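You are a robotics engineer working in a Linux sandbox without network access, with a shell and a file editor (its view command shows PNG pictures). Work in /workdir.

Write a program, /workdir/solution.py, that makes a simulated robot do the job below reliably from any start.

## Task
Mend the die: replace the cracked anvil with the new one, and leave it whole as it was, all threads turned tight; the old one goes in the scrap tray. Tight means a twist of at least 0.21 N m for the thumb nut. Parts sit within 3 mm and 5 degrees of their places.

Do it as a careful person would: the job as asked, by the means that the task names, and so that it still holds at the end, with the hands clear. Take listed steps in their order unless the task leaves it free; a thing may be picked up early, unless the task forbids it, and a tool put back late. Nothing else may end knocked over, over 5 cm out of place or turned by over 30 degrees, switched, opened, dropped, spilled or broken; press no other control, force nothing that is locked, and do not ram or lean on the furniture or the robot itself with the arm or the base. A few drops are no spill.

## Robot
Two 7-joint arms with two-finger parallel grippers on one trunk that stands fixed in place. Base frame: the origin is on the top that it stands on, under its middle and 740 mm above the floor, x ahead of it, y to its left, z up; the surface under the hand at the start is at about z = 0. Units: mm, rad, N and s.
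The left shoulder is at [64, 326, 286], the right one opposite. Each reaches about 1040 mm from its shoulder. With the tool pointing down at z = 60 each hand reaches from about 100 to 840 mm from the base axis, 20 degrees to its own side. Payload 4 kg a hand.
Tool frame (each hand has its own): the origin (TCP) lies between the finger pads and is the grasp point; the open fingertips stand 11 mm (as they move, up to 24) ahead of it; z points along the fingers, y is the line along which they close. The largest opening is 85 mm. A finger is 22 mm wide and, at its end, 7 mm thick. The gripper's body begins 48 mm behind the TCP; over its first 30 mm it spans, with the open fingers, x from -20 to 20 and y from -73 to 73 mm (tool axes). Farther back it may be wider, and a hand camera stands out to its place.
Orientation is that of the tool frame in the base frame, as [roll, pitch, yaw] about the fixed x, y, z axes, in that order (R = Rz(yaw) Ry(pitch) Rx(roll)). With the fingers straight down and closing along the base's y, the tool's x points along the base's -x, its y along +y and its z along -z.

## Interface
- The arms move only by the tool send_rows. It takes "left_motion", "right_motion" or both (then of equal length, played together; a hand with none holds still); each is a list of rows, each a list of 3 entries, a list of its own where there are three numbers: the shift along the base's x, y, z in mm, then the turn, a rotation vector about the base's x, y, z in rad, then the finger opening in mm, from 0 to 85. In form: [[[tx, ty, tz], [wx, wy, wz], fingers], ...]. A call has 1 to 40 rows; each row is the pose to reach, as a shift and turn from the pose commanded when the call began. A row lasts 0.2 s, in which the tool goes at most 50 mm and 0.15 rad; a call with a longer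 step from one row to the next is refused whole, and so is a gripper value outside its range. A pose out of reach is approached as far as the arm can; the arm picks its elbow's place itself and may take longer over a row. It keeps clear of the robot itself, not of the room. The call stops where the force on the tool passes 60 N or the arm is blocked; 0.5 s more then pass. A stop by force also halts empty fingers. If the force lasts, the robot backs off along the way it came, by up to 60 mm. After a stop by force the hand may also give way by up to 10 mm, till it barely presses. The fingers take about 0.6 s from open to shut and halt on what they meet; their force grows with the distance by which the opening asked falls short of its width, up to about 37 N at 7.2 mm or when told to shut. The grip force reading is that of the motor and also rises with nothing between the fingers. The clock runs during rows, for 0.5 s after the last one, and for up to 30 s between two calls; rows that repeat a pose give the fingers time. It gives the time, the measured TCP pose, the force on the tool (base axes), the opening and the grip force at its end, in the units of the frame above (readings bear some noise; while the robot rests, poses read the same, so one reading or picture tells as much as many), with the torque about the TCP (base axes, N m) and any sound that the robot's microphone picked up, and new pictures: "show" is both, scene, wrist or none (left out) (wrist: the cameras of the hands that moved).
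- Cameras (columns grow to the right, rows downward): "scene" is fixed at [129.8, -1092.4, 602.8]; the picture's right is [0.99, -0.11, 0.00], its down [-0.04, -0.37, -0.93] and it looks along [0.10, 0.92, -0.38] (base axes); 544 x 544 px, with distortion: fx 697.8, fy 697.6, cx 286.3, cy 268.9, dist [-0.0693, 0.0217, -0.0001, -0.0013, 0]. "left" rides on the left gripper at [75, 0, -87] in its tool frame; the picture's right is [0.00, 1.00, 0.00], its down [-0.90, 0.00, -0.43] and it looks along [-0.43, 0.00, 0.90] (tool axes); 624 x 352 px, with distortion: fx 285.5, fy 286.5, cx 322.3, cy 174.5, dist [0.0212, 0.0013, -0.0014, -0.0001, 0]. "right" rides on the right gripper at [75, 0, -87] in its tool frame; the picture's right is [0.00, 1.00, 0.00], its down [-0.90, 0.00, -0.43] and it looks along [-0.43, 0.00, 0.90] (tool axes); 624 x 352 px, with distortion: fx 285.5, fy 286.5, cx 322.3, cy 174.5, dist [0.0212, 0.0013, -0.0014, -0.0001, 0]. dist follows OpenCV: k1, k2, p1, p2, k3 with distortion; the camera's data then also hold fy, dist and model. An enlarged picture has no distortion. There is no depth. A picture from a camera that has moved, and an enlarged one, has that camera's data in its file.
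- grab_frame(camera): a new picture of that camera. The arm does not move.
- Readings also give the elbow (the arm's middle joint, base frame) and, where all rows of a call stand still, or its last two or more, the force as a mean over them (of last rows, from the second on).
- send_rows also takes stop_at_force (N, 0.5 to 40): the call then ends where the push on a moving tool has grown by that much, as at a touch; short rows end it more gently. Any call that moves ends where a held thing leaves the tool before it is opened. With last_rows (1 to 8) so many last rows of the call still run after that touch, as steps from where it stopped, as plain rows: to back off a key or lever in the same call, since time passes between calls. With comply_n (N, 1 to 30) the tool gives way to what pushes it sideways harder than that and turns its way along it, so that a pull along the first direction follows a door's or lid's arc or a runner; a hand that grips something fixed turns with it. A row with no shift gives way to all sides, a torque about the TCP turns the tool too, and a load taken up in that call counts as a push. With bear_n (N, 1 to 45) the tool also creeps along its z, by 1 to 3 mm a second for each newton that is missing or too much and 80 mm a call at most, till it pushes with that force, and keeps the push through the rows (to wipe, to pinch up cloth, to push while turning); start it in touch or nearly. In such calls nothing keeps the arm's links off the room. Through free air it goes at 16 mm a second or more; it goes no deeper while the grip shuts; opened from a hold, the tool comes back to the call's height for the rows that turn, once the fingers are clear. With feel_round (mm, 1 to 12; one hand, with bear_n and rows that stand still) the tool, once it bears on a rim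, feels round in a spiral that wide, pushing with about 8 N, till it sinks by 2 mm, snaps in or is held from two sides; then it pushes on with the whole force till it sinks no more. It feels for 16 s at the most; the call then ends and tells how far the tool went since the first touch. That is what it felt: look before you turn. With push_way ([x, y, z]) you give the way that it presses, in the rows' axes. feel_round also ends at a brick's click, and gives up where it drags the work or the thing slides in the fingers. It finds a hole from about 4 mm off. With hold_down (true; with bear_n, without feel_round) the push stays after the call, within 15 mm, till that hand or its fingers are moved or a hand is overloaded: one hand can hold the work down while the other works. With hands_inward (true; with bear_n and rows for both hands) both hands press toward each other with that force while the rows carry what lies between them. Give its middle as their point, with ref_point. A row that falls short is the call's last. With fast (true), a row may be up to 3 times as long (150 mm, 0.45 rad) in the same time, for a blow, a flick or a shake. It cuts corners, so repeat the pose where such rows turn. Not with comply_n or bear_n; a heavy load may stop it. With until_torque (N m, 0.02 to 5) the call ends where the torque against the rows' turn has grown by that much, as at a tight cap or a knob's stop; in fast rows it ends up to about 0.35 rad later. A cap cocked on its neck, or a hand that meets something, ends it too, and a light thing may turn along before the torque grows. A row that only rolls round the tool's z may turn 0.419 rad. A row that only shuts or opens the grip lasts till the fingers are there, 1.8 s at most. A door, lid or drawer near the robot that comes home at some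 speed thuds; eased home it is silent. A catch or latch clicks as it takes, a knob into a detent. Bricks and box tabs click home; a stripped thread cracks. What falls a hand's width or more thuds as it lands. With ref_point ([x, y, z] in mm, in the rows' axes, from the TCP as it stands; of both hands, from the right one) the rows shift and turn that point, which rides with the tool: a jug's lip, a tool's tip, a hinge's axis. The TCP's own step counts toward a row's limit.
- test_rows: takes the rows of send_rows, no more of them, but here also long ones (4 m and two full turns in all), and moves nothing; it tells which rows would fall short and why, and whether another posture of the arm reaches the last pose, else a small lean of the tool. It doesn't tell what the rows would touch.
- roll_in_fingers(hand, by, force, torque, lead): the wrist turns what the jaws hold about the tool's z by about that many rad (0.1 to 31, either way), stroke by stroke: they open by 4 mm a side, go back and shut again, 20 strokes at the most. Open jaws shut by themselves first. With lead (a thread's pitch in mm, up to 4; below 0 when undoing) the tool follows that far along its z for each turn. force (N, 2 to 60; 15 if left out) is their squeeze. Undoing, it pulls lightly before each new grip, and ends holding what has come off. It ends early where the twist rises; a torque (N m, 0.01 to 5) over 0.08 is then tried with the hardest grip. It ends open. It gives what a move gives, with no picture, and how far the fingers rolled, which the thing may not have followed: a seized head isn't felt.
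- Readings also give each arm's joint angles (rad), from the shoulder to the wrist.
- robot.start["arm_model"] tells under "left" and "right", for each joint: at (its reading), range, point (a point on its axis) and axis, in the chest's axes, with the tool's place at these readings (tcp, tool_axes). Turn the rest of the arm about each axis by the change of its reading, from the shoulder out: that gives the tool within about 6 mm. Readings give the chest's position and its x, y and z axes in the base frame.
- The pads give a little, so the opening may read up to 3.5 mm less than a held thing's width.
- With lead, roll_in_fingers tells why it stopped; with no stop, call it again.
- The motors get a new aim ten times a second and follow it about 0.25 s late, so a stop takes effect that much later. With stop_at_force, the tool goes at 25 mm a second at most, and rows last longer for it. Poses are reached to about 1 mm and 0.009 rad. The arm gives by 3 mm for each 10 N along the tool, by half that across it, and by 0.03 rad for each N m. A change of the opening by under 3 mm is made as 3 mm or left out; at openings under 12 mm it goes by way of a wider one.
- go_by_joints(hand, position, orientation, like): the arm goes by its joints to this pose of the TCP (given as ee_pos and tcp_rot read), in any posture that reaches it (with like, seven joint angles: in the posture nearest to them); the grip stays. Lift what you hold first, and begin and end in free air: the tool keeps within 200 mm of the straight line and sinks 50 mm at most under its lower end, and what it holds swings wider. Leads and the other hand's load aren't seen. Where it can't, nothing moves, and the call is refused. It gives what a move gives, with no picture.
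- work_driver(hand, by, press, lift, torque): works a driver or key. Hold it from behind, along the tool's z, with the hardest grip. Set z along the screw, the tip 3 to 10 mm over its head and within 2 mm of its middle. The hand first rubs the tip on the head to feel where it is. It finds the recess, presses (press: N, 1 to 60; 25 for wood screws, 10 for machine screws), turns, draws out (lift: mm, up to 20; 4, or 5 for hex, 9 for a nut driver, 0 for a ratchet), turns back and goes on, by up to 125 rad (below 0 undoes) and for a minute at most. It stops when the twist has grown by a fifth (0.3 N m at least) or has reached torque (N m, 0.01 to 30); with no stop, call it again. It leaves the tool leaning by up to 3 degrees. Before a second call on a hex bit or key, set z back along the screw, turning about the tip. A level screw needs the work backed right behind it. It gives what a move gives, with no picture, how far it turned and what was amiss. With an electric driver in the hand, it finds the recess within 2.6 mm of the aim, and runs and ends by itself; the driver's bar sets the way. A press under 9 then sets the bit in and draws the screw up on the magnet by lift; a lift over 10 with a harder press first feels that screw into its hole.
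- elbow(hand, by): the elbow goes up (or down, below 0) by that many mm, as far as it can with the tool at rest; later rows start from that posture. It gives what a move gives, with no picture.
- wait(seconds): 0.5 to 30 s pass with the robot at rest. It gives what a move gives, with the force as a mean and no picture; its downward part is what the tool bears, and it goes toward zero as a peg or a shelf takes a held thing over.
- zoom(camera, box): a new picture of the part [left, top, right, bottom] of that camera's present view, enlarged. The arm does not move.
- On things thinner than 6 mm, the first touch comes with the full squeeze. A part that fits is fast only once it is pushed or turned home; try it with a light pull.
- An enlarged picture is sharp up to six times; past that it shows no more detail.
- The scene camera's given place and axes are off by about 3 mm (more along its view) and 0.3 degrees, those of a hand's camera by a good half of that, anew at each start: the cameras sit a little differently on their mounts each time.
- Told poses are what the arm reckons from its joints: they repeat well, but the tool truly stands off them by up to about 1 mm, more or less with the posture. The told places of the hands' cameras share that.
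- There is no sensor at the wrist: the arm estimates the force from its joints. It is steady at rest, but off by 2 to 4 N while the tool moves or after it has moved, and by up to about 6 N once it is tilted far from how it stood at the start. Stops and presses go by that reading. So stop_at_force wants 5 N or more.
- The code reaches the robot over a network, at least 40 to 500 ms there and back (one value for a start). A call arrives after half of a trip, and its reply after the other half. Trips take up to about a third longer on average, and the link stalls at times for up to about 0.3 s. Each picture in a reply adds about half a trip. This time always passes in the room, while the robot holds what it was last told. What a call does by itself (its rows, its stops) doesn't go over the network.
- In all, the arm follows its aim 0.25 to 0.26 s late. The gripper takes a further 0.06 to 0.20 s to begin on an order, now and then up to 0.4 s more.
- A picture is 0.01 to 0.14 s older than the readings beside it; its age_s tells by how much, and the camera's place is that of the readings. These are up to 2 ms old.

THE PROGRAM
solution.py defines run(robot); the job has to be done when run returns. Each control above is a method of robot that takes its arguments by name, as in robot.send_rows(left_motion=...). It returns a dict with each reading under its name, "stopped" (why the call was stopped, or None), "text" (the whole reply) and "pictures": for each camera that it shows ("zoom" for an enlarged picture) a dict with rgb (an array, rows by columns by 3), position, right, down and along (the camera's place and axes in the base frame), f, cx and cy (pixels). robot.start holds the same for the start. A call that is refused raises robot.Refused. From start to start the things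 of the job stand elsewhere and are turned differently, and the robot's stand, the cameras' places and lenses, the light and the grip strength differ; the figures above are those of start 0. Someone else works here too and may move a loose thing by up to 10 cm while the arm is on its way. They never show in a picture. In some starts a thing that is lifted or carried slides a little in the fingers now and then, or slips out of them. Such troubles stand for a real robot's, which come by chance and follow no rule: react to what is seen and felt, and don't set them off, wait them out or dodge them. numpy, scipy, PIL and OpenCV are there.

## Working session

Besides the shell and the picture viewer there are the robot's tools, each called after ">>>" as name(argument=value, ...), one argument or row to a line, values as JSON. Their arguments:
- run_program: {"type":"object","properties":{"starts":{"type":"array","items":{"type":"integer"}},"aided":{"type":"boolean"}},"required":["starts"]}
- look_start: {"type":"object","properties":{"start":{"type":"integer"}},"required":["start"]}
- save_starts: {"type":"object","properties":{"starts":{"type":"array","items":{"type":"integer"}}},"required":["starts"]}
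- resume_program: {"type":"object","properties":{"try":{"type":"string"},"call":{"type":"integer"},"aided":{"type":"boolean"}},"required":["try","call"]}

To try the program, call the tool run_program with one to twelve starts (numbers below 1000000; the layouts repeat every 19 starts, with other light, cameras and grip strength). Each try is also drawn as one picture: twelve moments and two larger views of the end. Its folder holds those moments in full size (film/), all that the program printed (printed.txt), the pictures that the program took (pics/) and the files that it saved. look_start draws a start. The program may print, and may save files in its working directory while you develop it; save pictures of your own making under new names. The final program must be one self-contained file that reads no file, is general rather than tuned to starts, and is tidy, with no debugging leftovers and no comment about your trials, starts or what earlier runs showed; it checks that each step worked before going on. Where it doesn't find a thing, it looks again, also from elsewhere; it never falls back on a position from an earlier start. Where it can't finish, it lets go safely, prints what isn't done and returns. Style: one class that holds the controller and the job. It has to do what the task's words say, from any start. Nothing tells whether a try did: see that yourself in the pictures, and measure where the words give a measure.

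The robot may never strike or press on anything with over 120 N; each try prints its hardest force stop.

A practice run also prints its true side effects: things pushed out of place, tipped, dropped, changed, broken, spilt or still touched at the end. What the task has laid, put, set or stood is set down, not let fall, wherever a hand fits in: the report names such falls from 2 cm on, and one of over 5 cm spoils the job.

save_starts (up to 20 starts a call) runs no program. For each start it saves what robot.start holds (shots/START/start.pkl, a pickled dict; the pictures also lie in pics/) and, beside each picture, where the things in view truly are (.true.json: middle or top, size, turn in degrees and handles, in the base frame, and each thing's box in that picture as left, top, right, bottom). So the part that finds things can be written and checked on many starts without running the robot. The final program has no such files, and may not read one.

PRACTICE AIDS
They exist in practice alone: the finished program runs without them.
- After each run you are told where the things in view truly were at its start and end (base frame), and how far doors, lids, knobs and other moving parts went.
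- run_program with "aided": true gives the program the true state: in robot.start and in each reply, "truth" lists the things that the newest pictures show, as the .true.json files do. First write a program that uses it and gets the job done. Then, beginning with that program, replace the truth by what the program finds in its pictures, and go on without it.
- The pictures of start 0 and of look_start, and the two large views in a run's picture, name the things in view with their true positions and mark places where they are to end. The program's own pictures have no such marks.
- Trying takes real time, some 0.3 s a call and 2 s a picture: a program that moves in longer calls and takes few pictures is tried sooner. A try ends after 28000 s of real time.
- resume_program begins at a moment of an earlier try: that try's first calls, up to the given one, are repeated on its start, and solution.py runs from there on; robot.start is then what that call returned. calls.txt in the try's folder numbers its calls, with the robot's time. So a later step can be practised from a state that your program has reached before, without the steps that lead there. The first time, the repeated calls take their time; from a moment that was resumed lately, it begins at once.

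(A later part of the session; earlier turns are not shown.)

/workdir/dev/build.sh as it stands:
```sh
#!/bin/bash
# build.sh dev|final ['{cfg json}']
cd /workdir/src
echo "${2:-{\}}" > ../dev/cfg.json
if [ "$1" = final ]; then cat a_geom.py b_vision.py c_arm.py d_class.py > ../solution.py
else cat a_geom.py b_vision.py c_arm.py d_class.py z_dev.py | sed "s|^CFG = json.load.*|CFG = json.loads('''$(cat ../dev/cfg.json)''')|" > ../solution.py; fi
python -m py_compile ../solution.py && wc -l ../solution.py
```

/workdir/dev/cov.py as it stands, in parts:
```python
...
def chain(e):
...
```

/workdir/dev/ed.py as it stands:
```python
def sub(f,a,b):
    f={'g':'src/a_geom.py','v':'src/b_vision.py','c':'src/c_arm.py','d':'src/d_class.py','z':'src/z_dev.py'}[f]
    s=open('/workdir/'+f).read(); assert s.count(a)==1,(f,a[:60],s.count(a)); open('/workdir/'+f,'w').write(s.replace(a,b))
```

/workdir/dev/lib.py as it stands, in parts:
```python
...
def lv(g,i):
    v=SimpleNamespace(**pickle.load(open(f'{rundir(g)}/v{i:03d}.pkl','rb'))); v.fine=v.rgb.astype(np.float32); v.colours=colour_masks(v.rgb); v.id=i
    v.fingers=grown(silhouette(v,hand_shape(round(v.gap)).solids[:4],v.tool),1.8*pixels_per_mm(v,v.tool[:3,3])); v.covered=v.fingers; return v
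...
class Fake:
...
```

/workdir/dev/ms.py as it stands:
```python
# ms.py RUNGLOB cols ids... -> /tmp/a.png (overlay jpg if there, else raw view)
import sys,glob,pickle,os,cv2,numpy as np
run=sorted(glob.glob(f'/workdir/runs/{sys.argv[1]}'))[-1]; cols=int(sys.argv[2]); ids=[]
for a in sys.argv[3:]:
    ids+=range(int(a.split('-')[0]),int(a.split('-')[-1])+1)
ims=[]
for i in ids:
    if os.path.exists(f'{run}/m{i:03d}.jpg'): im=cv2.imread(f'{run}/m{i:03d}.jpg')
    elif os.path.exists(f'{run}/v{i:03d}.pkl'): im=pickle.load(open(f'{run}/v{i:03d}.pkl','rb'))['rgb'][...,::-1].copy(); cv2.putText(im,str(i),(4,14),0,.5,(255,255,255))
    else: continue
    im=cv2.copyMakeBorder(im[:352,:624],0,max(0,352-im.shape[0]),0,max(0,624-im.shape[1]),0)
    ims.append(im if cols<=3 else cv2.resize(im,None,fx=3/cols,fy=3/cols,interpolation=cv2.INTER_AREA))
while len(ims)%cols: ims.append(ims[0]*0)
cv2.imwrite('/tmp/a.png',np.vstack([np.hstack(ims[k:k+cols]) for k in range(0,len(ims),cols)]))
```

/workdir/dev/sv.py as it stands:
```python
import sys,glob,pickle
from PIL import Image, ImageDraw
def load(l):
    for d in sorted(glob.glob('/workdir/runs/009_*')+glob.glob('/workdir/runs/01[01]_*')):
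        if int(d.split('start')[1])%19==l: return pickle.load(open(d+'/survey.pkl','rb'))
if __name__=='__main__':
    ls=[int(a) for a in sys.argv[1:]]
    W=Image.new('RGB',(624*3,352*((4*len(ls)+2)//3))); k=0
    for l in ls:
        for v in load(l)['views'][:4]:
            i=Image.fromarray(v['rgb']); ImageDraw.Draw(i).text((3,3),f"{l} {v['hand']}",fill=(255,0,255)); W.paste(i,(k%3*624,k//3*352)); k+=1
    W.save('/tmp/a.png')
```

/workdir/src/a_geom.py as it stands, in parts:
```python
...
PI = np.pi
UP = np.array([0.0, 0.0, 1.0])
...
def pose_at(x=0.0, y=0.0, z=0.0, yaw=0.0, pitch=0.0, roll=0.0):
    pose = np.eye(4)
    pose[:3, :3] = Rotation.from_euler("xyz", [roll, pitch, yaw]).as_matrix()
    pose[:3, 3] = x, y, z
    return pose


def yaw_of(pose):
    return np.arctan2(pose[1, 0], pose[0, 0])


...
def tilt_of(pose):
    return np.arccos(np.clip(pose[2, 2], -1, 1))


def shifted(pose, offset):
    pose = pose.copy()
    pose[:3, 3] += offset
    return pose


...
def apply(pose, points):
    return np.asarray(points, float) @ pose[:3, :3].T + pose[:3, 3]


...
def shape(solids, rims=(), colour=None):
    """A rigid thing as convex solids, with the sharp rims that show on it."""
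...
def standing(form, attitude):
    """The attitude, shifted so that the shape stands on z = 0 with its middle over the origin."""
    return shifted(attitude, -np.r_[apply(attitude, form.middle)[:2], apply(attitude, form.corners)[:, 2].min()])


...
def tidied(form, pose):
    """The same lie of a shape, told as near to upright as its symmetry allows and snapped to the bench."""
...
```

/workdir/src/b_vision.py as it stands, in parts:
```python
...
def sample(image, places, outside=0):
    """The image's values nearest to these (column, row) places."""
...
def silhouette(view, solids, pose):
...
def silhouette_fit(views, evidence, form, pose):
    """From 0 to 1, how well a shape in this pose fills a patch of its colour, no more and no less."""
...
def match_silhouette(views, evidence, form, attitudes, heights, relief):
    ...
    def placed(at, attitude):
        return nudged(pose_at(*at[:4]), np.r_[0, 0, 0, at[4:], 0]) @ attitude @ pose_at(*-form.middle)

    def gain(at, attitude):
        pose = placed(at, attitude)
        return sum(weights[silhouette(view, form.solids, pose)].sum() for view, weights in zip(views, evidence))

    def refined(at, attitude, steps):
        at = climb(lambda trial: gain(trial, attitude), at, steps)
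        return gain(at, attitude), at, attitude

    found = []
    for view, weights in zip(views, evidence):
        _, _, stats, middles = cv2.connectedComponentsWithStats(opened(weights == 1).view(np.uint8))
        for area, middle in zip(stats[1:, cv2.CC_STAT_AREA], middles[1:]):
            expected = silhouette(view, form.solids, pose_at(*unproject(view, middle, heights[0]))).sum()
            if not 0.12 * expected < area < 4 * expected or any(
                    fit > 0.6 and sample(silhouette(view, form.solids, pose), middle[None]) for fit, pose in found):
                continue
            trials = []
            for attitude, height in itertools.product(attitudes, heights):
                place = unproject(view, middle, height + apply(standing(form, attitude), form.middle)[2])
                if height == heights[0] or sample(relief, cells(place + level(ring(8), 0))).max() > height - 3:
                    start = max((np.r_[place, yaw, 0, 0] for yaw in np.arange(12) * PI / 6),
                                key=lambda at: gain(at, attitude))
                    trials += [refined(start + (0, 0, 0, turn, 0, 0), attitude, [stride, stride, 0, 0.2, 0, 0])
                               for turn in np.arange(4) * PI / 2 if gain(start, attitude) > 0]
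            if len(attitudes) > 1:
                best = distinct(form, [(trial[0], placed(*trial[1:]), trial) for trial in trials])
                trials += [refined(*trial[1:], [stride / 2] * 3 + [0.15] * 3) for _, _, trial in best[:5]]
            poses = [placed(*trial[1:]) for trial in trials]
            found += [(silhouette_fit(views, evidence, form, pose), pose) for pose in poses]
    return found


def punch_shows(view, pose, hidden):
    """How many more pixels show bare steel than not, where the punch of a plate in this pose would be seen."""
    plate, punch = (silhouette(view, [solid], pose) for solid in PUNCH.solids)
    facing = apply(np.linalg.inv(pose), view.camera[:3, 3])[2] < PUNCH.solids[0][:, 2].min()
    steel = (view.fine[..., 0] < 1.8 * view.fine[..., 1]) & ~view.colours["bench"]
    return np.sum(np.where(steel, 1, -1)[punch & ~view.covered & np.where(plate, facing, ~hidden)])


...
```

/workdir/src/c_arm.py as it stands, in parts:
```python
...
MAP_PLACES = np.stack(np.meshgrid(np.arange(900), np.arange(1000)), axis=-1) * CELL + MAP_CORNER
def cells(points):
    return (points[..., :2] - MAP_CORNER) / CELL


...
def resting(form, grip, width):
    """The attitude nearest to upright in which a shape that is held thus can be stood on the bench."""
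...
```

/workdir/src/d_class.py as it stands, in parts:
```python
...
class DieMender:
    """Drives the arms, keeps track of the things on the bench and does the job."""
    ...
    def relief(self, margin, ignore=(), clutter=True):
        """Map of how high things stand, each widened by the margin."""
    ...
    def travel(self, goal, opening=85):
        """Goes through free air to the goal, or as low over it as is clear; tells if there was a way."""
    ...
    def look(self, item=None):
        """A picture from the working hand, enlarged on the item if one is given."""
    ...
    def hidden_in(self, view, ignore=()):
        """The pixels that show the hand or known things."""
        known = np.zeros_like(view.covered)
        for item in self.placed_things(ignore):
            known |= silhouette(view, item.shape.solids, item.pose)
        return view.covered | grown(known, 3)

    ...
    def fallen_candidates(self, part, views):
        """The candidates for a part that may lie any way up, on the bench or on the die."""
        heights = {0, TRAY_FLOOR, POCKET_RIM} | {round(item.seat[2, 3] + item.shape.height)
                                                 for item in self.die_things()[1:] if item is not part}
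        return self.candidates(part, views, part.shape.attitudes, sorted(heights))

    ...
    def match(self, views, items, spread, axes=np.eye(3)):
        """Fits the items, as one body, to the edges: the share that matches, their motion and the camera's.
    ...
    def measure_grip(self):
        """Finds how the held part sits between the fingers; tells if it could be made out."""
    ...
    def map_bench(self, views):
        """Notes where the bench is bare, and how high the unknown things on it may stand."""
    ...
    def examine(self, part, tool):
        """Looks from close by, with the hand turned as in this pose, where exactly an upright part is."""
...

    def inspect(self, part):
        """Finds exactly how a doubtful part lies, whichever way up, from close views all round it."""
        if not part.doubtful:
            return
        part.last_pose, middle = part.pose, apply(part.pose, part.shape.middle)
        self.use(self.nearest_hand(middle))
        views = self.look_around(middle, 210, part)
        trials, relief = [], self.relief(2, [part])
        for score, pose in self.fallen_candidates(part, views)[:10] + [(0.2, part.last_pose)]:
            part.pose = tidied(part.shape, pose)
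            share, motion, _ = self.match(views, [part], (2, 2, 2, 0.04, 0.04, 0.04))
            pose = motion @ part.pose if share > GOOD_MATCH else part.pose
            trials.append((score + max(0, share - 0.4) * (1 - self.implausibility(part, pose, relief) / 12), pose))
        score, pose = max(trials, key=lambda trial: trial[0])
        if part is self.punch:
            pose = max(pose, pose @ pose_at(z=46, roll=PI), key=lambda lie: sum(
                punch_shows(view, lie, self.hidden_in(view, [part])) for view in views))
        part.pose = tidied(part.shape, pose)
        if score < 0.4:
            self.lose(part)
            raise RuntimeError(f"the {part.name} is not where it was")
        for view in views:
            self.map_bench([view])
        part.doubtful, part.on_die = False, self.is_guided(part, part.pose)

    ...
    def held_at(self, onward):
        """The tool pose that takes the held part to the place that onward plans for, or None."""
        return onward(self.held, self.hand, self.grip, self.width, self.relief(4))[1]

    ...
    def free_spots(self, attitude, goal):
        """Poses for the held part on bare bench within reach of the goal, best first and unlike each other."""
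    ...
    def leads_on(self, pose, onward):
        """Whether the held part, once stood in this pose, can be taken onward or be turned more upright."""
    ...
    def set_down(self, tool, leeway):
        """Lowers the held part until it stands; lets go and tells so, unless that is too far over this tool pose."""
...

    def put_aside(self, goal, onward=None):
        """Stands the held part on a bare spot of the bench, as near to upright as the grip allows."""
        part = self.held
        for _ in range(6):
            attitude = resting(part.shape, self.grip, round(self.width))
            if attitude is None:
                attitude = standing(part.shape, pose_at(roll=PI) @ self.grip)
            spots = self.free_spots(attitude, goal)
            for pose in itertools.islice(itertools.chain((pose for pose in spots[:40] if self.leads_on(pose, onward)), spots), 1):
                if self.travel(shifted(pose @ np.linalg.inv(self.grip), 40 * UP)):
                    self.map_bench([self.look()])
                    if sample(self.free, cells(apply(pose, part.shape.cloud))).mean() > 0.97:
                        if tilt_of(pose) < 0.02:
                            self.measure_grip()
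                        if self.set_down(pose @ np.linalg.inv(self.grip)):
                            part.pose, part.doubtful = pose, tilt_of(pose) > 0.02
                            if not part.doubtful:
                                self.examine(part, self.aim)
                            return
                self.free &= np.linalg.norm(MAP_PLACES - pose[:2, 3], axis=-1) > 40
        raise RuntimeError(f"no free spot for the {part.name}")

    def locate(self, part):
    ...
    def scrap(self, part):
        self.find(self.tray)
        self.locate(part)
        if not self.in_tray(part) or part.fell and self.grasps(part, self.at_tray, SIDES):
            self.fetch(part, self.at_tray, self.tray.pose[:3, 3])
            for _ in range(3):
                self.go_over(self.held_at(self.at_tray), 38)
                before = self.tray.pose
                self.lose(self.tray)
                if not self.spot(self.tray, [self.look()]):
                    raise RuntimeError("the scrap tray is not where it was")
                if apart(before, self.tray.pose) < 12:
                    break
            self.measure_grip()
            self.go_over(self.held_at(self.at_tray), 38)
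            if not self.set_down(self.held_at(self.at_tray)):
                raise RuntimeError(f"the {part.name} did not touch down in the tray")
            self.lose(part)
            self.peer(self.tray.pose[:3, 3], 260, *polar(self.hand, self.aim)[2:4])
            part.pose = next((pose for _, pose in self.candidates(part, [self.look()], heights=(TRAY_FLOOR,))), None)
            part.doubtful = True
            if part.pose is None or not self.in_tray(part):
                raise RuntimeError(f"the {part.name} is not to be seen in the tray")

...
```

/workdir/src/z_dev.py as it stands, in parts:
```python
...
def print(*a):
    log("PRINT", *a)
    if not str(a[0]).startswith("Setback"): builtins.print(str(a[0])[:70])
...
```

View /tmp/a.png

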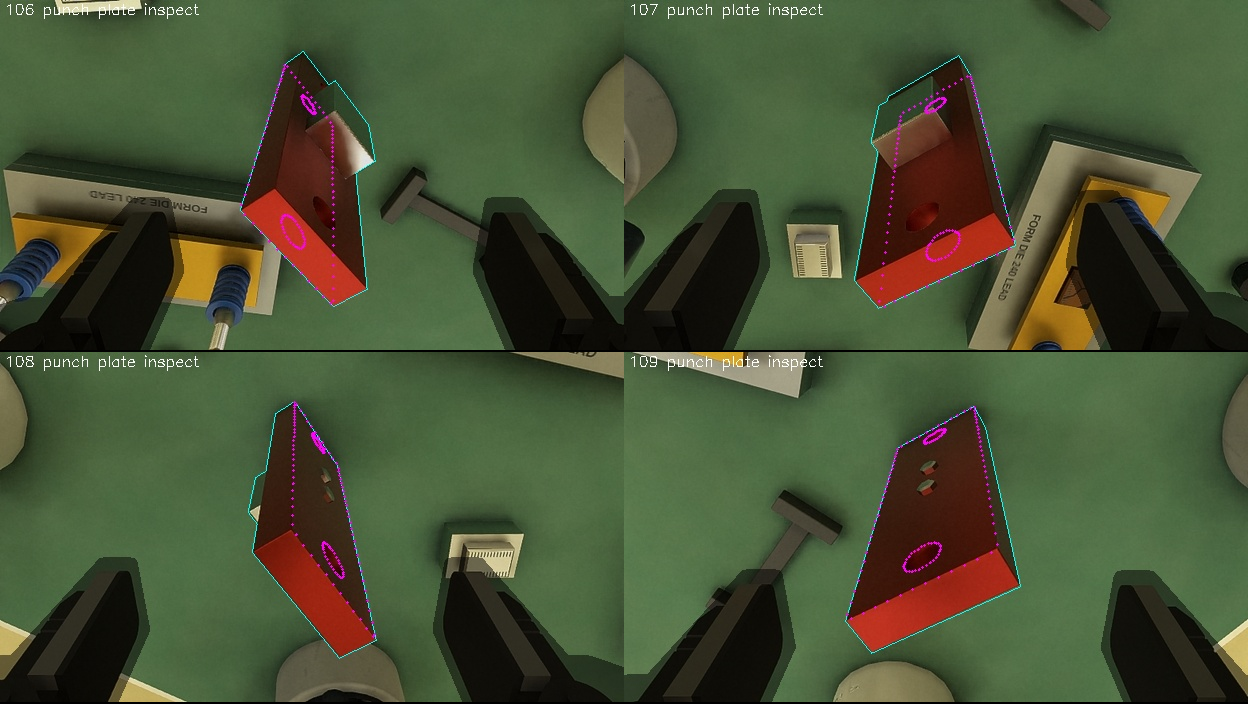

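```bash
cd /workdir && cat > /tmp/e2.py <<'EOF'
exec(open('dev/ed.py').read())
sub('d','''        if part is self.punch:
            pose = max(pose, pose @ pose_at(z=46, roll=PI), key=lambda lie: sum(
                punch_shows(view, lie, self.hidden_in(view, [part])) for view in views))
        part.pose = tidied(part.shape, pose)
''','''        part.pose = tidied(part.shape, self.by_its_punch(pose, views) if part is self.punch else pose)
''')
sub('d','''    def inspect(self, part):''','''    def by_its_punch(self, pose, views):
        """This pose of the punch plate, or the one turned over if the punch clearly shows on the other face."""
        lies = pose, pose @ pose_at(z=46, roll=PI)
        signs = [sum(punch_shows(view, lie, self.hidden_in(view, [self.punch])) for view in views) for lie in lies]
        return lies[int(signs[1] > signs[0] + 1500)]

    def inspect(self, part):''')
sub('d','''        part = self.held
        for _ in range(6):
            attitude = resting(part.shape, self.grip, round(self.width))
            if attitude is None:
                attitude = standing(part.shape, pose_at(roll=PI) @ self.grip)
            spots = self.free_spots(attitude, goal)
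            for pose in itertools.islice(itertools.chain((pose for pose in spots[:40] if self.leads_on(pose, onward)), spots), 1):
                if self.travel(shifted(pose @ np.linalg.inv(self.grip), 40 * UP)):
                    self.map_bench([self.look()])
                    if sample(self.free, cells(apply(pose, part.shape.cloud))).mean() > 0.97:
                        if tilt_of(pose) < 0.02:
                            self.measure_grip()
                        if self.set_down(pose @ np.linalg.inv(self.grip)):
                            part.pose, part.doubtful = pose, tilt_of(pose) > 0.02
                            if not part.doubtful:
                                self.examine(part, self.aim)
                            return
                self.free &= np.linalg.norm(MAP_PLACES - pose[:2, 3], axis=-1) > 40
        raise RuntimeError(f"no free spot for the {part.name}")
''','''        part = self.held
        for leeway in (4, 4, 4, 25, 25, 25):
            attitude = resting(part.shape, self.grip, round(self.width))
            if attitude is None:
                attitude = standing(part.shape, pose_at(roll=PI) @ self.grip)
            spots = self.free_spots(attitude, goal)
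            if not spots:
                break
            pose = next((spot for spot in spots[:40] if self.leads_on(spot, onward)), spots[0])
            if self.hover_over(pose) and self.set_down(pose @ np.linalg.inv(self.grip), leeway):
                part.doubtful = tilt_of(pose) > 0.02 or abs(part.pose[2, 3] - pose[2, 3]) > 5
                if not part.doubtful:
                    part.pose = pose
                    self.examine(part, self.aim)
                return
            self.free &= np.linalg.norm(MAP_PLACES - pose[:2, 3], axis=-1) > 40
        raise RuntimeError(f"no free spot for the {part.name}")
''')
sub('d','''    def put_aside(self, goal, onward=None):''','''    def hover_over(self, pose):
        """Takes the held part over this pose on the bench; tells if it got there and the bench is still bare."""
        if not self.travel(shifted(pose @ np.linalg.inv(self.grip), 40 * UP)):
            return False
        self.map_bench([self.look()])
        if tilt_of(pose) < 0.02:
            self.measure_grip()
        return sample(self.free, cells(apply(pose, self.held.shape.cloud))).mean() > 0.97

    def put_aside(self, goal, onward=None):''')
sub('d','''self.set_down(self.held_at(self.at_tray)):''','''self.set_down(self.held_at(self.at_tray), 4):''')
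EOF
python /tmp/e2.py && OMP_NUM_THREADS=1 timeout 575 python dev/insp.py '' > /tmp/insp.txt; wc -l /tmp/insp.txt; grep -E "BAD|LOST" /tmp/insp.txt
```

```text
147 /tmp/insp.txt
023_start51 15 thumb nut 2 [525, -206, 8, 136, 179] true[623,-175,122,-67,0]  BAD
023_start54 19 thumb nut 1 [551, -59, 103, 75, 27] true[551,-58,101,135,0]  BAD
024_start43 19 thumb nut 1 [201, 215, 14, -53, 153] true[201,217,8,128,0]  BAD
024_start46 138 thumb nut 2 [511, -36, 8, -155, 179] true[446,18,23,-92,0]  BAD
024_start47 47 punch plate [220, 75, 15, -68, 180] true[231,77,15,-67,180] [20936, 0] BAD
024_start47 56 punch plate [225, 65, 15, -68, 180] true[231,77,15,-67,180] [20955, 0] BAD
024_start47 101 punch plate [218, 69, 15, -68, 180] true[218,79,15,-69,180] [20736, 0] BAD
024_start47 314 thumb nut 2 [354, -6, 12, -153, 30] true[354,-8,8,-9,0]  BAD
024_start50 23 punch plate [529, -238, 15, 52, 180] true[418,-200,106,49,0] [21535, 0] BAD
```

```bash
cd /workdir && cat > /tmp/t.py <<'EOF'
exec(open('/workdir/dev/lib.py').read())
for run,i,name in (('023_start54',19,'thumb nut 1'),('024_start43',19,'thumb nut 1'),('024_start47',314,'thumb nut 2')):
    vs=[lv(run,k) for k in range(i,i+4)]; d=DieMender(Fake())
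    for v in vs: v.colours['floor'][:]=False
    for t in d.things:
        t.pose=vs[0].poses[t.name]; t.on_die=t.name in getattr(vs[0],'on_die',[]); t.undisturbed=False
    part=next(t for t in d.things if t.name==name); part.last_pose=part.pose
    t0=time.time(); c=d.fallen_candidates(part,vs); print(run,len(c),time.time()-t0)
    for k,(s,p) in enumerate(c[:40]):
        part.pose=tidied(part.shape,p); t0=time.time(); sh,m,_=d.match(vs,[part],(2,2,2,.04,.04,.04))
        print(f'  {k}:{s:.2f}/{np.degrees(tilt_of(p)):.0f}@{apply(p,part.shape.middle)[2]:.0f}>{sh:.2f}',end='')
    print(time.time()-t0)
EOF
python /tmp/t.py; python dev/ms.py 024_start43 2 19-22
```

```text
023_start54 32 7.07585072517395
  0:0.86/32@105>0.28  1:0.86/33@104>0.31  2:0.86/27@103>0.44  3:0.85/27@103>0.45  4:0.83/90@107>0.23  5:0.82/91@106>0.20  6:0.81/90@107>0.24  7:0.81/91@107>0.22  8:0.76/90@101>0.25  9:0.75/90@101>0.21  10:0.74/90@101>0.21  11:0.74/90@101>0.23  12:0.70/0@94>0.25  13:0.61/180@94>0.14  14:0.52/90@15>0.23  15:0.52/61@13>0.20  16:0.50/90@15>0.32  17:0.50/90@15>0.24  18:0.50/77@13>0.28  19:0.49/90@15>0.24  20:0.49/90@15>0.26  21:0.48/117@13>0.43  22:0.48/71@12>0.21  23:0.47/58@12>0.29  24:0.47/90@15>0.22  25:0.47/60@11>0.26  26:0.47/90@15>0.20  27:0.47/114@11>0.44  28:0.46/180@8>0.17  29:0.46/0@8>0.18  30:0.44/82@10>0.26  31:0.42/119@4>0.410.03130054473876953
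024_start43 10 7.095663547515869
  0:0.84/153@14>0.21  1:0.78/90@15>0.15  2:0.77/90@15>0.19  3:0.77/90@15>0.20  4:0.77/91@13>0.18  5:0.68/90@19>0.13  6:0.67/90@19>0.12  7:0.67/90@19>0.11  8:0.66/90@19>0.11  9:0.43/140@-73>0.000.0164029598236084
024_start47 17 3.948789119720459
  0:0.70/30@14>0.24  1:0.69/150@17>0.18  2:0.69/144@18>0.21  3:0.69/79@15>0.20  4:0.69/153@17>0.21  5:0.69/30@13>0.16  6:0.69/30@14>0.38  7:0.68/101@15>0.16  8:0.68/90@15>0.21  9:0.68/90@15>0.17  10:0.67/0@12>0.91  11:0.67/90@15>0.17  12:0.66/0@8>0.91  13:0.66/180@12>0.31  14:0.65/81@14>0.23  15:0.60/180@8>0.35  16:0.49/180@32>0.140.048578739166259766
```

View /tmp/a.png

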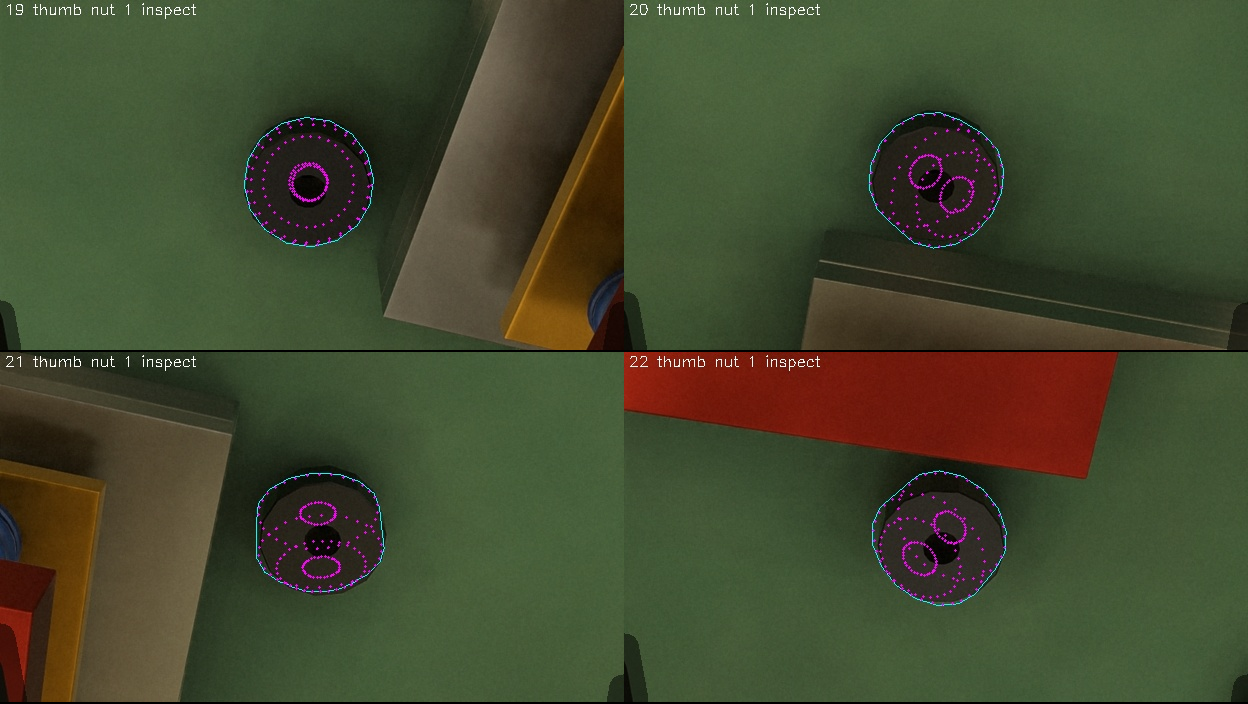

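```bash
cd /workdir && cat > /tmp/e3.py <<'EOF'
exec(open('dev/ed.py').read())
sub('v','''            poses = [placed(*trial[1:]) for trial in trials]
            found += [(silhouette_fit(views, evidence, form, pose), pose) for pose in poses]
''','''            poses = [placed(*trial[1:]) for trial in trials]
            found += [(silhouette_fit(views, evidence, form, pose), pose) for pose in poses if covers(pose)]
''')
sub('v','''            if not 0.12 * expected < area < 4 * expected or any(
                    fit > 0.6 and sample(silhouette(view, form.solids, pose), middle[None]) for fit, pose in found):
                continue
''','''            if not 0.12 * expected < area < 4 * expected or any(
                    fit > 0.6 and covers(pose, view, middle) for fit, pose in found):
                continue
''')
sub('v','''            poses = [placed(*trial[1:]) for trial in trials]
            found += [(silhouette_fit(views, evidence, form, pose), pose) for pose in poses if covers(pose)]
''','''            poses = [pose for pose in (placed(*trial[1:]) for trial in trials) if covers(pose, view, middle)]
            found += [(silhouette_fit(views, evidence, form, pose), pose) for pose in poses]
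''')
sub('v','''    found = []
    for view, weights in zip(views, evidence):
        _, _, stats''','''    def covers(pose, view, pixel):
        return sample(silhouette(view, [form.corners], pose), pixel[None])[0]

    found = []
    for view, weights in zip(views, evidence):
        _, _, stats''')
sub('d','''        trials, relief = [], self.relief(2, [part])
        for score, pose in self.fallen_candidates(part, views)[:10] + [(0.2, part.last_pose)]:
''','''        found, trials, relief = self.fallen_candidates(part, views)[:20], [], self.relief(2, [part])
        for (score, pose), roll, sink in itertools.product(found[:1], (0, PI), (0, 3, 6)):
            place = apply(pose, part.shape.middle) - sink * UP
            found.append((score - 0.15, pose_at(*place, yaw_of(pose), 0, roll) @ pose_at(*-part.shape.middle)))
        for score, pose in found + [(0.2, part.last_pose)]:
''')
EOF
python /tmp/e3.py && cp /tmp/insp.txt /tmp/insp0.txt && OMP_NUM_THREADS=1 timeout 578 python dev/insp.py '' > /tmp/insp.txt; wc -l /tmp/insp.txt; grep -E "BAD|LOST" /tmp/insp.txt
```

```text
147 /tmp/insp.txt
023_start51 15 thumb nut 2 [525, -206, 8, 136, 179] true[623,-175,122,-67,0]  BAD
024_start46 138 thumb nut 2 [511, -36, 8, -155, 179] true[446,18,23,-92,0]  BAD
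024_start47 47 punch plate [220, 75, 15, -68, 180] true[231,77,15,-67,180] [20936, 0] BAD
024_start47 56 punch plate [225, 65, 15, -68, 180] true[231,77,15,-67,180] [20955, 0] BAD
024_start47 101 punch plate [218, 69, 15, -68, 180] true[218,79,15,-69,180] [20736, 0] BAD
024_start50 23 punch plate [529, -238, 15, 52, 180] true[418,-200,106,49,0] [21535, 0] BAD
```

```bash
cd /workdir
OMP_NUM_THREADS=1 timeout 570 python dev/t4.py 2>&1 | tail -25 | cut -c1-200; dev/build.sh dev '{"chaos":0.75,"near":0.7,"seed":3}'
```

```text
0 1 scrap 0.87/0.44 punch 0.79/0.00 leafl 0.90/0.00 new a 0.65/0.00 | e4,0 e4,0 e3,-1 e6,0 right clut1813 4.4s
1 1 scrap 0.84/0.43 punch 0.81/0.00 leafl 0.86/0.44 new a 0.73/0.29 | e1,-0 e3,1 e2,0 e2,-2 right clut4907 4.8s
2 1 scrap 0.79/0.48 punch 0.82/0.00 leafl 0.89/0.64 new a 0.76/0.00 | @39,-148 e1,1 e1,-1 e2,0 left clut5503 4.7s
3 1 scrap 0.83/0.44 punch 0.78/0.00 leafl 0.90/0.63 new a 0.58/0.00 | e2,-0 e2,1 e3,-0 e3,-0 right clut1162 4.2s
4 1 scrap 0.85/0.36 punch 0.70/0.00 leafl 0.89/0.00 new a 0.68/0.00 | @156,-118 e2,-0 e7,-0 e2,1 right clut1018 3.8s
5 1 scrap 0.83/0.42 punch 0.74/0.00 leafl 0.89/0.51 new a 0.75/0.30 | e5,0 e2,0 e3,0 e4,0 right clut973 4.3s
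6 1 scrap 0.87/0.43 punch 0.77/0.00 leafl 0.82/0.40 new a 0.80/0.32 | e4,-0 e2,-0 e4,0 e4,-2 left clut1487 4.5s
7 1 scrap 0.81/0.45 punch 0.82/0.00 leafl 0.92/0.62 new a 0.83/0.29 | e1,-0 e1,-0 e4,0 e2,-0 right clut4789 5.0s
8 1 scrap 0.88/0.42 punch 0.78/0.00 leafl 0.89/0.40 new a 0.83/0.38 | e3,-0 e1,0 e3,-0 e3,-1 left clut5086 5.1s
9 1 scrap 0.86/0.45 punch 0.81/0.00 leafl 0.89/0.61 new a 0.75/0.00 | e1,1 e2,0 e3,1 e2,1 right clut2023 4.5s
10 1 scrap 0.81/0.46 punch 0.78/0.00 leafl 0.88/0.00 new a 0.56/0.00 | e1,1 e2,0 e7,0 e5,1 right clut1182 4.5s
11 1 scrap 0.86/0.44 punch 0.81/0.00 leafl 0.84/0.00 new a 0.82/0.00 | e2,-0 e1,-0 e3,-0 e1,-0 left clut3045 4.5s
12 1 scrap 0.94/0.39 punch 0.76/0.00 leafl 0.87/0.52 new a 0.78/0.31 | e1,0 e1,-0 e2,0 e2,-1 right clut15616 4.6s
13 1 scrap 0.72/0.33 punch 0.71/0.00 leafl 0.82/0.00 new a 0.67/0.00 | @946,-57 e2,0 e4,0 e1,-1 right clut1673 4.3s
14 1 scrap 0.90/0.47 punch 0.82/0.00 leafl 0.83/0.00 new a 0.76/0.00 | e0,-0 e2,0 e1,1 e1,0 left clut36094 4.9s
15 1 scrap 0.82/0.43 punch 0.80/0.00 leafl 0.89/0.61 new a 0.79/0.00 | e5,1 e2,0 e8,1 e4,-0 right clut5004 5.0s
16 1 scrap 0.73/0.44 punch 0.80/0.00 leafl 0.83/0.00 new a 0.62/0.00 | @915,-157 e1,1 e1,1 e6,3 right clut1636 4.6s
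17 1 scrap 0.74/0.42 punch 0.77/0.00 leafl 0.80/0.50 new a 0.61/0.00 | @862,-133 e2,-1 e4,-0 e8,2 right clut1469 4.3s
18 1 scrap 0.88/0.48 punch 0.83/0.00 leafl 0.77/0.46 new a 0.74/0.00 | e3,2 e2,-0 e2,0 e4,2 right clut1876 4.3s
1894 ../solution.py
```

>>> run_program(
  starts=[70,73,55,40,42,48],
  aided=true,
)

```text
start 70: the program ran to its end; ended at 2894 s after 1481 calls; force stops 0; side effects: lt rack was pushed out of place; picture: runs/025_start70/film.png
truly, at the start (base frame, mm): die shoe middle [608.0, -235.0, 50.0], turned 76.0 degrees; anvil middle [789.0, -113.0, 14.0], turned 178.0 degrees; stripper plate middle [608.0, -235.0, 37.0], turned 76.0 degrees; die spring middle [593.0, -295.0, 56.0], turned 76.0 degrees; die spring middle [623.0, -174.0, 56.0], turned 76.0 degrees; punch plate middle [608.0, -235.0, 71.0], turned 76.0 degrees; thumb nut middle [593.0, -295.0, 94.0], turned 76.0 degrees; thumb nut middle [623.0, -174.0, 94.0], turned 76.0 degrees; cracked anvil middle [608.0, -235.0, 29.0], turned 76.0 degrees; scrap tray inside top [946.0, -59.0, 4.0], turned 34.0 degrees; die leaflet middle [650.0, 235.0, 133.0], turned -11.0 degrees; stripper rest middle [430.0, -105.0, 6.0], turned 0.0 degrees; card block middle [250.0, 70.0, 7.0], turned -88.0 degrees
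truly, at the end (base frame, mm): die shoe middle [608.0, -235.0, 50.0], turned 76.0 degrees; anvil middle [608.0, -235.0, 30.0], turned 76.0 degrees; stripper plate middle [608.0, -235.0, 37.0], turned 76.0 degrees; die spring middle [594.0, -295.0, 56.0], turned 73.0 degrees; die spring middle [623.0, -175.0, 56.0], turned 49.0 degrees; punch plate middle [608.0, -234.0, 71.0], turned 76.0 degrees; thumb nut middle [593.0, -295.0, 94.0], turned 115.0 degrees; thumb nut middle [417.0, -180.0, 14.0], turned -116.0 degrees; cracked anvil middle [954.0, -57.0, 18.0], turned 12.0 degrees; scrap tray inside top [946.0, -59.0, 4.0], turned 34.0 degrees
Not done: put on the thumb nut 2, run down the thumb nut 2, tighten th

start 73: the program ran to its end; ended at 2277 s after 1306 calls; force stops 0; side effects: none; picture: runs/025_start73/film.png
truly, at the start (base frame, mm): die shoe middle [572.0, -117.0, 50.0], turned -71.0 degrees; anvil middle [728.0, -190.0, 14.0], turned -67.0 degrees; stripper plate middle [572.0, -117.0, 37.0], turned -71.0 degrees; die spring middle [551.0, -58.0, 56.0], turned -71.0 degrees; die spring middle [592.0, -175.0, 56.0], turned -71.0 degrees; punch plate middle [572.0, -117.0, 71.0], turned -71.0 degrees; thumb nut middle [551.0, -58.0, 94.0], turned -71.0 degrees; thumb nut middle [592.0, -175.0, 94.0], turned -71.0 degrees; cracked anvil middle [572.0, -117.0, 29.0], turned -71.0 degrees; scrap tray inside top [912.0, -155.0, 4.0], turned 93.0 degrees; card block middle [250.0, 70.0, 7.0], turned -88.0 degrees; stripper rest middle [430.0, -105.0, 6.0], turned 0.0 degrees; die leaflet middle [604.0, 225.0, 133.0], turned -19.0 degrees
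truly, at the end (base frame, mm): die shoe middle [572.0, -116.0, 50.0], turned -71.0 degrees; anvil middle [572.0, -117.0, 29.0], turned -71.0 degrees; stripper plate middle [572.0, -116.0, 37.0], turned -71.0 degrees; die spring middle [551.0, -57.0, 56.0], turned -63.0 degrees; die spring middle [593.0, -174.0, 56.0], turned -81.0 degrees; punch plate middle [572.0, -116.0, 71.0], turned -71.0 degrees; thumb nut middle [551.0, -58.0, 94.0], turned 171.0 degrees; thumb nut middle [592.0, -175.0, 94.0], turned 1.0 degrees; cracked anvil middle [905.0, -156.0, 18.0], turned -177.0 degrees; scrap tray inside top [912.0, -155.0, 4.0], turned 93.0 degrees
The die is mended.

start 55: the program ran to its end; ended at 2040 s after 1110 calls; force stops 0; side effects: none; picture: runs/025_start55/film.png
truly, at the start (base frame, mm): die shoe middle [632.0, 7.0, 50.0], turned 24.0 degrees; anvil middle [712.0, -249.0, 14.0], turned 135.0 degrees; stripper plate middle [632.0, 7.0, 37.0], turned 24.0 degrees; die spring middle [575.0, -18.0, 56.0], turned 24.0 degrees; die spring middle [689.0, 32.0, 56.0], turned 24.0 degrees; punch plate middle [632.0, 7.0, 71.0], turned 24.0 degrees; thumb nut middle [575.0, -18.0, 94.0], turned 24.0 degrees; thumb nut middle [689.0, 32.0, 94.0], turned 24.0 degrees; cracked anvil middle [632.0, 7.0, 29.0], turned 24.0 degrees; scrap tray inside top [856.0, -134.0, 4.0], turned -118.0 degrees; stripper rest middle [430.0, -105.0, 6.0], turned 0.0 degrees; die leaflet middle [705.0, 251.0, 133.0], turned 3.0 degrees; card block middle [250.0, 70.0, 7.0], turned -88.0 degrees
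truly, at the end (base frame, mm): die shoe middle [632.0, 7.0, 50.0], turned 24.0 degrees; anvil middle [632.0, 7.0, 29.0], turned -156.0 degrees; stripper plate middle [632.0, 7.0, 37.0], turned 24.0 degrees; die spring middle [576.0, -18.0, 56.0], turned -84.0 degrees; die spring middle [688.0, 33.0, 56.0], turned -128.0 degrees; punch plate middle [632.0, 7.0, 71.0], turned 24.0 degrees; thumb nut middle [575.0, -18.0, 94.0], turned -82.0 degrees; thumb nut middle [689.0, 32.0, 94.0], turned 13.0 degrees; cracked anvil middle [849.0, -136.0, 18.0], turned -163.0 degrees; scrap tray inside top [856.0, -134.0, 4.0], turned -118.0 degrees
The die is mended.

start 40: the program ran to its end; ended at 2111 s after 1027 calls; force stops 0; side effects: none; picture: runs/025_start40/film.png
truly, at the start (base frame, mm): die shoe middle [282.0, -17.0, 50.0], turned -128.0 degrees; anvil middle [294.0, -207.0, 14.0], turned 60.0 degrees; stripper plate middle [282.0, -17.0, 37.0], turned -128.0 degrees; die spring middle [320.0, 32.0, 56.0], turned -128.0 degrees; die spring middle [243.0, -65.0, 56.0], turned -128.0 degrees; punch plate middle [282.0, -17.0, 71.0], turned -128.0 degrees; thumb nut middle [320.0, 32.0, 94.0], turned -128.0 degrees; thumb nut middle [243.0, -65.0, 94.0], turned -128.0 degrees; cracked anvil middle [282.0, -17.0, 29.0], turned -128.0 degrees; scrap tray inside top [43.0, -147.0, 4.0], turned 45.0 degrees; die leaflet middle [572.0, -82.0, 133.0], turned -79.0 degrees; card block middle [370.0, 350.0, 7.0], turned -178.0 degrees; stripper rest middle [195.0, 170.0, 6.0], turned -90.0 degrees
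truly, at the end (base frame, mm): die shoe middle [281.0, -17.0, 50.0], turned -128.0 degrees; anvil middle [282.0, -16.0, 30.0], turned 52.0 degrees; stripper plate middle [281.0, -17.0, 37.0], turned -128.0 degrees; die spring middle [320.0, 32.0, 56.0], turned -103.0 degrees; die spring middle [243.0, -65.0, 56.0], turned -135.0 degrees; punch plate middle [281.0, -16.0, 71.0], turned -128.0 degrees; thumb nut middle [320.0, 32.0, 94.0], turned 12.0 degrees; thumb nut middle [243.0, -65.0, 94.0], turned -4.0 degrees; cracked anvil middle [43.0, -149.0, 18.0], turned -89.0 degrees; scrap tray inside top [43.0, -147.0, 4.0], turned 45.0 degrees; alcohol dispenser middle [530.0, 570.0, 46.0], turned 176.0 degrees
The die is mended.

start 42: the program ran to its end; ended at 2504 s after 1273 calls; force stops 0; side effects: none; picture: runs/025_start42/film.png
truly, at the start (base frame, mm): die shoe middle [238.0, 201.0, 50.0], turned -74.0 degrees; anvil middle [133.0, 12.0, 14.0], turned 116.0 degrees; stripper plate middle [238.0, 201.0, 37.0], turned -74.0 degrees; die spring middle [255.0, 141.0, 56.0], turned -74.0 degrees; punch plate middle [238.0, 201.0, 71.0], turned -74.0 degrees; thumb nut middle [222.0, 261.0, 94.0], turned -74.0 degrees; thumb nut middle [255.0, 141.0, 94.0], turned -74.0 degrees; cracked anvil middle [238.0, 201.0, 29.0], turned -74.0 degrees; scrap tray inside top [160.0, -118.0, 4.0], turned -57.0 degrees; die leaflet middle [516.0, 95.0, 133.0], turned -76.0 degrees; card block middle [370.0, 550.0, 7.0], turned -178.0 degrees; scrap tray middle [160.0, -118.0, 14.0], turned -57.0 degrees; alcohol dispenser middle [530.0, 770.0, 46.0], turned 176.0 degrees; stripper rest middle [195.0, 370.0, 6.0], turned -90.0 degrees
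truly, at the end (base frame, mm): die shoe middle [238.0, 201.0, 50.0], turned -74.0 degrees; anvil middle [239.0, 202.0, 29.0], turned -75.0 degrees; stripper plate middle [239.0, 201.0, 37.0], turned -75.0 degrees; die spring middle [256.0, 142.0, 56.0], turned -115.0 degrees; punch plate middle [238.0, 202.0, 71.0], turned -74.0 degrees; thumb nut middle [222.0, 261.0, 94.0], turned -60.0 degrees; thumb nut middle [255.0, 142.0, 94.0], turned 1.0 degrees; cracked anvil middle [159.0, -120.0, 18.0], turned 101.0 degrees; scrap tray inside top [159.0, -119.0, 4.0], turned -57.0 degrees; card block middle [370.0, 550.0, 7.0], turned -178.0 degrees
The die is mended.

start 48: the program ran to its end; ended at 1554 s after 907 calls; force stops 0; side effects: none; picture: runs/025_start48/film.png
truly, at the start (base frame, mm): die shoe middle [228.0, 95.0, 50.0], turned -81.0 degrees; anvil middle [91.0, 11.0, 14.0], turned 18.0 degrees; stripper plate middle [228.0, 95.0, 37.0], turned -81.0 degrees; die spring middle [218.0, 156.0, 56.0], turned -81.0 degrees; die spring middle [238.0, 34.0, 56.0], turned -81.0 degrees; punch plate middle [228.0, 95.0, 71.0], turned -81.0 degrees; thumb nut middle [218.0, 156.0, 94.0], turned -81.0 degrees; thumb nut middle [238.0, 34.0, 94.0], turned -81.0 degrees; cracked anvil middle [228.0, 95.0, 29.0], turned -81.0 degrees; scrap tray inside top [106.0, -159.0, 4.0], turned 67.0 degrees; die leaflet middle [499.0, 122.0, 133.0], turned -99.0 degrees; card block middle [320.0, 500.0, 7.0], turned -178.0 degrees; scrap tray middle [106.0, -159.0, 14.0], turned 67.0 degrees
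truly, at the end (base frame, mm): die shoe middle [228.0, 95.0, 50.0], turned -81.0 degrees; anvil middle [228.0, 95.0, 30.0], turned -81.0 degrees; stripper plate middle [229.0, 95.0, 37.0], turned -81.0 degrees; die spring middle [218.0, 157.0, 56.0], turned 25.0 degrees; die spring middle [239.0, 34.0, 56.0], turned -34.0 degrees; punch plate middle [229.0, 95.0, 71.0], turned -81.0 degrees; thumb nut middle [218.0, 156.0, 94.0], turned 133.0 degrees; thumb nut middle [238.0, 34.0, 94.0], turned -4.0 degrees; cracked anvil middle [107.0, -156.0, 18.0], turned -113.0 degrees; scrap tray inside top [106.0, -159.0, 4.0], turned 67.0 degrees; card block middle [320.0, 500.0, 7.0], turned -178.0 degrees
The die is mended.
```

```bash
cd /workdir && dev/sm.sh 025 | cut -c1-1400
```

```text
== start40 END 2110.50 1027 cpu 200 |2: d (0@8)|3: d (0@8)|4: d (17@23)|5: d (0@16)|6: d (0@16)|7: d (0@37)|8: d (180@30 !8mm,true0@38) (0@14)|9: d (0@38)|10: d (34@70)|12: d (0@57)|13: d (0@15)|16: d (90@15) (90@15)|21: The die is mended.
== start42 END 2503.50 1273 cpu 216 |2: d (0@8)|3: d (179@8 !121mm,true0@8) (90@15)|4: d (0@15)|5: d (90@11)|6: d (90@11) (90@11) (90@11)|8: d (90@17) SHOVE193 <no hand could get at> (90@17) (89@17)|9: d (171@37 !5mm,true75@32) (0@14)|10: (0@3)|11: d (90@11) (90@11) (89@11)|12: (89@11) d (90@11)|13: d (58@21) (0@15)|14: d (180@8 !197mm,true0@24) (90@15)|16: drop|21: The die is mended.
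== start48 END 1553.50 907 cpu 123 |4: d (90@25) (0@15)|6: d (0@41) slip (0@40)|7: d (0@3)|10: SHOVE179 <no hand could get at> (0@3) SHOVE196 <no hand could get at> (0@3) DRIFT [-50,-12.8,31.7] [0.2,0,5.8]|11: <is not where it was> (90@11) d (90@11)|12: d (0@16)|14: drop|16: d (0@8)|21: The die is mended.
== start55 END 2040.40 1110 cpu 202 |2: d (0@8)|3: d (90@15)|6: d (0@16)|7: d (69@47) (0@3)|8: d (180@14) (90@23)|9: d (0@14)|10: d (0@3)|11: d (0@16 !146mm,true180@38)|12: d (90@11)|13: d (12@18) slip (12@18)|16: d (180@8) (90@15)|21: The die is mended.
== start70 END 2893.70 1481 cpu 628 |2: d (179@8) (121@17 !83mm,true90@14) <fingers did not close on> (178@16 !300mm,true90@14) <no free spot for> DRIFT [-3.9,-1.6,12.6] [0.3,1.3,0.8] <no free spot for> .. DRIFT [2.3,-1.6,0.8] [-0.4,-0.6,0.2] <no free spot for> DRIFT [-1.9,2.9,1.4] [0.7,0.7,0.2] DRIFT [3.9,-1.8,0.5] [-0.3,-1.6,-0.2] <no free spot for> DRIFT [-6.9,-|3: d (0@8)|5: d (0@16)|7: d (46@20) (0@3)|8: d (0@14)|11: d (0@56)|12: d (0@57)|13: d (57@21) (0@15)|14: d (0@8)|16: SHOVE0 <no hand could get at> SHOVE0 <no hand could get at> SHOVE0 <no hand could get at> SHOVE0 <no hand could get at> SHOVE0 <no hand could get at> SHOVE0 <no hand could get at> SHOVE0 <no hand could get at> SHOVE0 <no hand could get at> SHOVE0 <no hand could get at> SHOVE0 <no hand could get at> SHOVE4 <no hand could get 
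== start73 END 2276.80 1306 cpu 239 |2: d (0@8)|3: d (180@8 !169mm,true0@122) (90@15)|6: d (90@11) (90@11) (90@11) (90@11) (90@11)|7: d (0@37)|8: d (177@14) (90@23)|9: d (0@14)|10: d (21@17)|11: d (0@16) slip (0@16)|12: d (0@16)|14: d (0@8) slip (179@8) (179@8) (90@15)|16: d (180@8) (90@15)|21: The die is mended.
```

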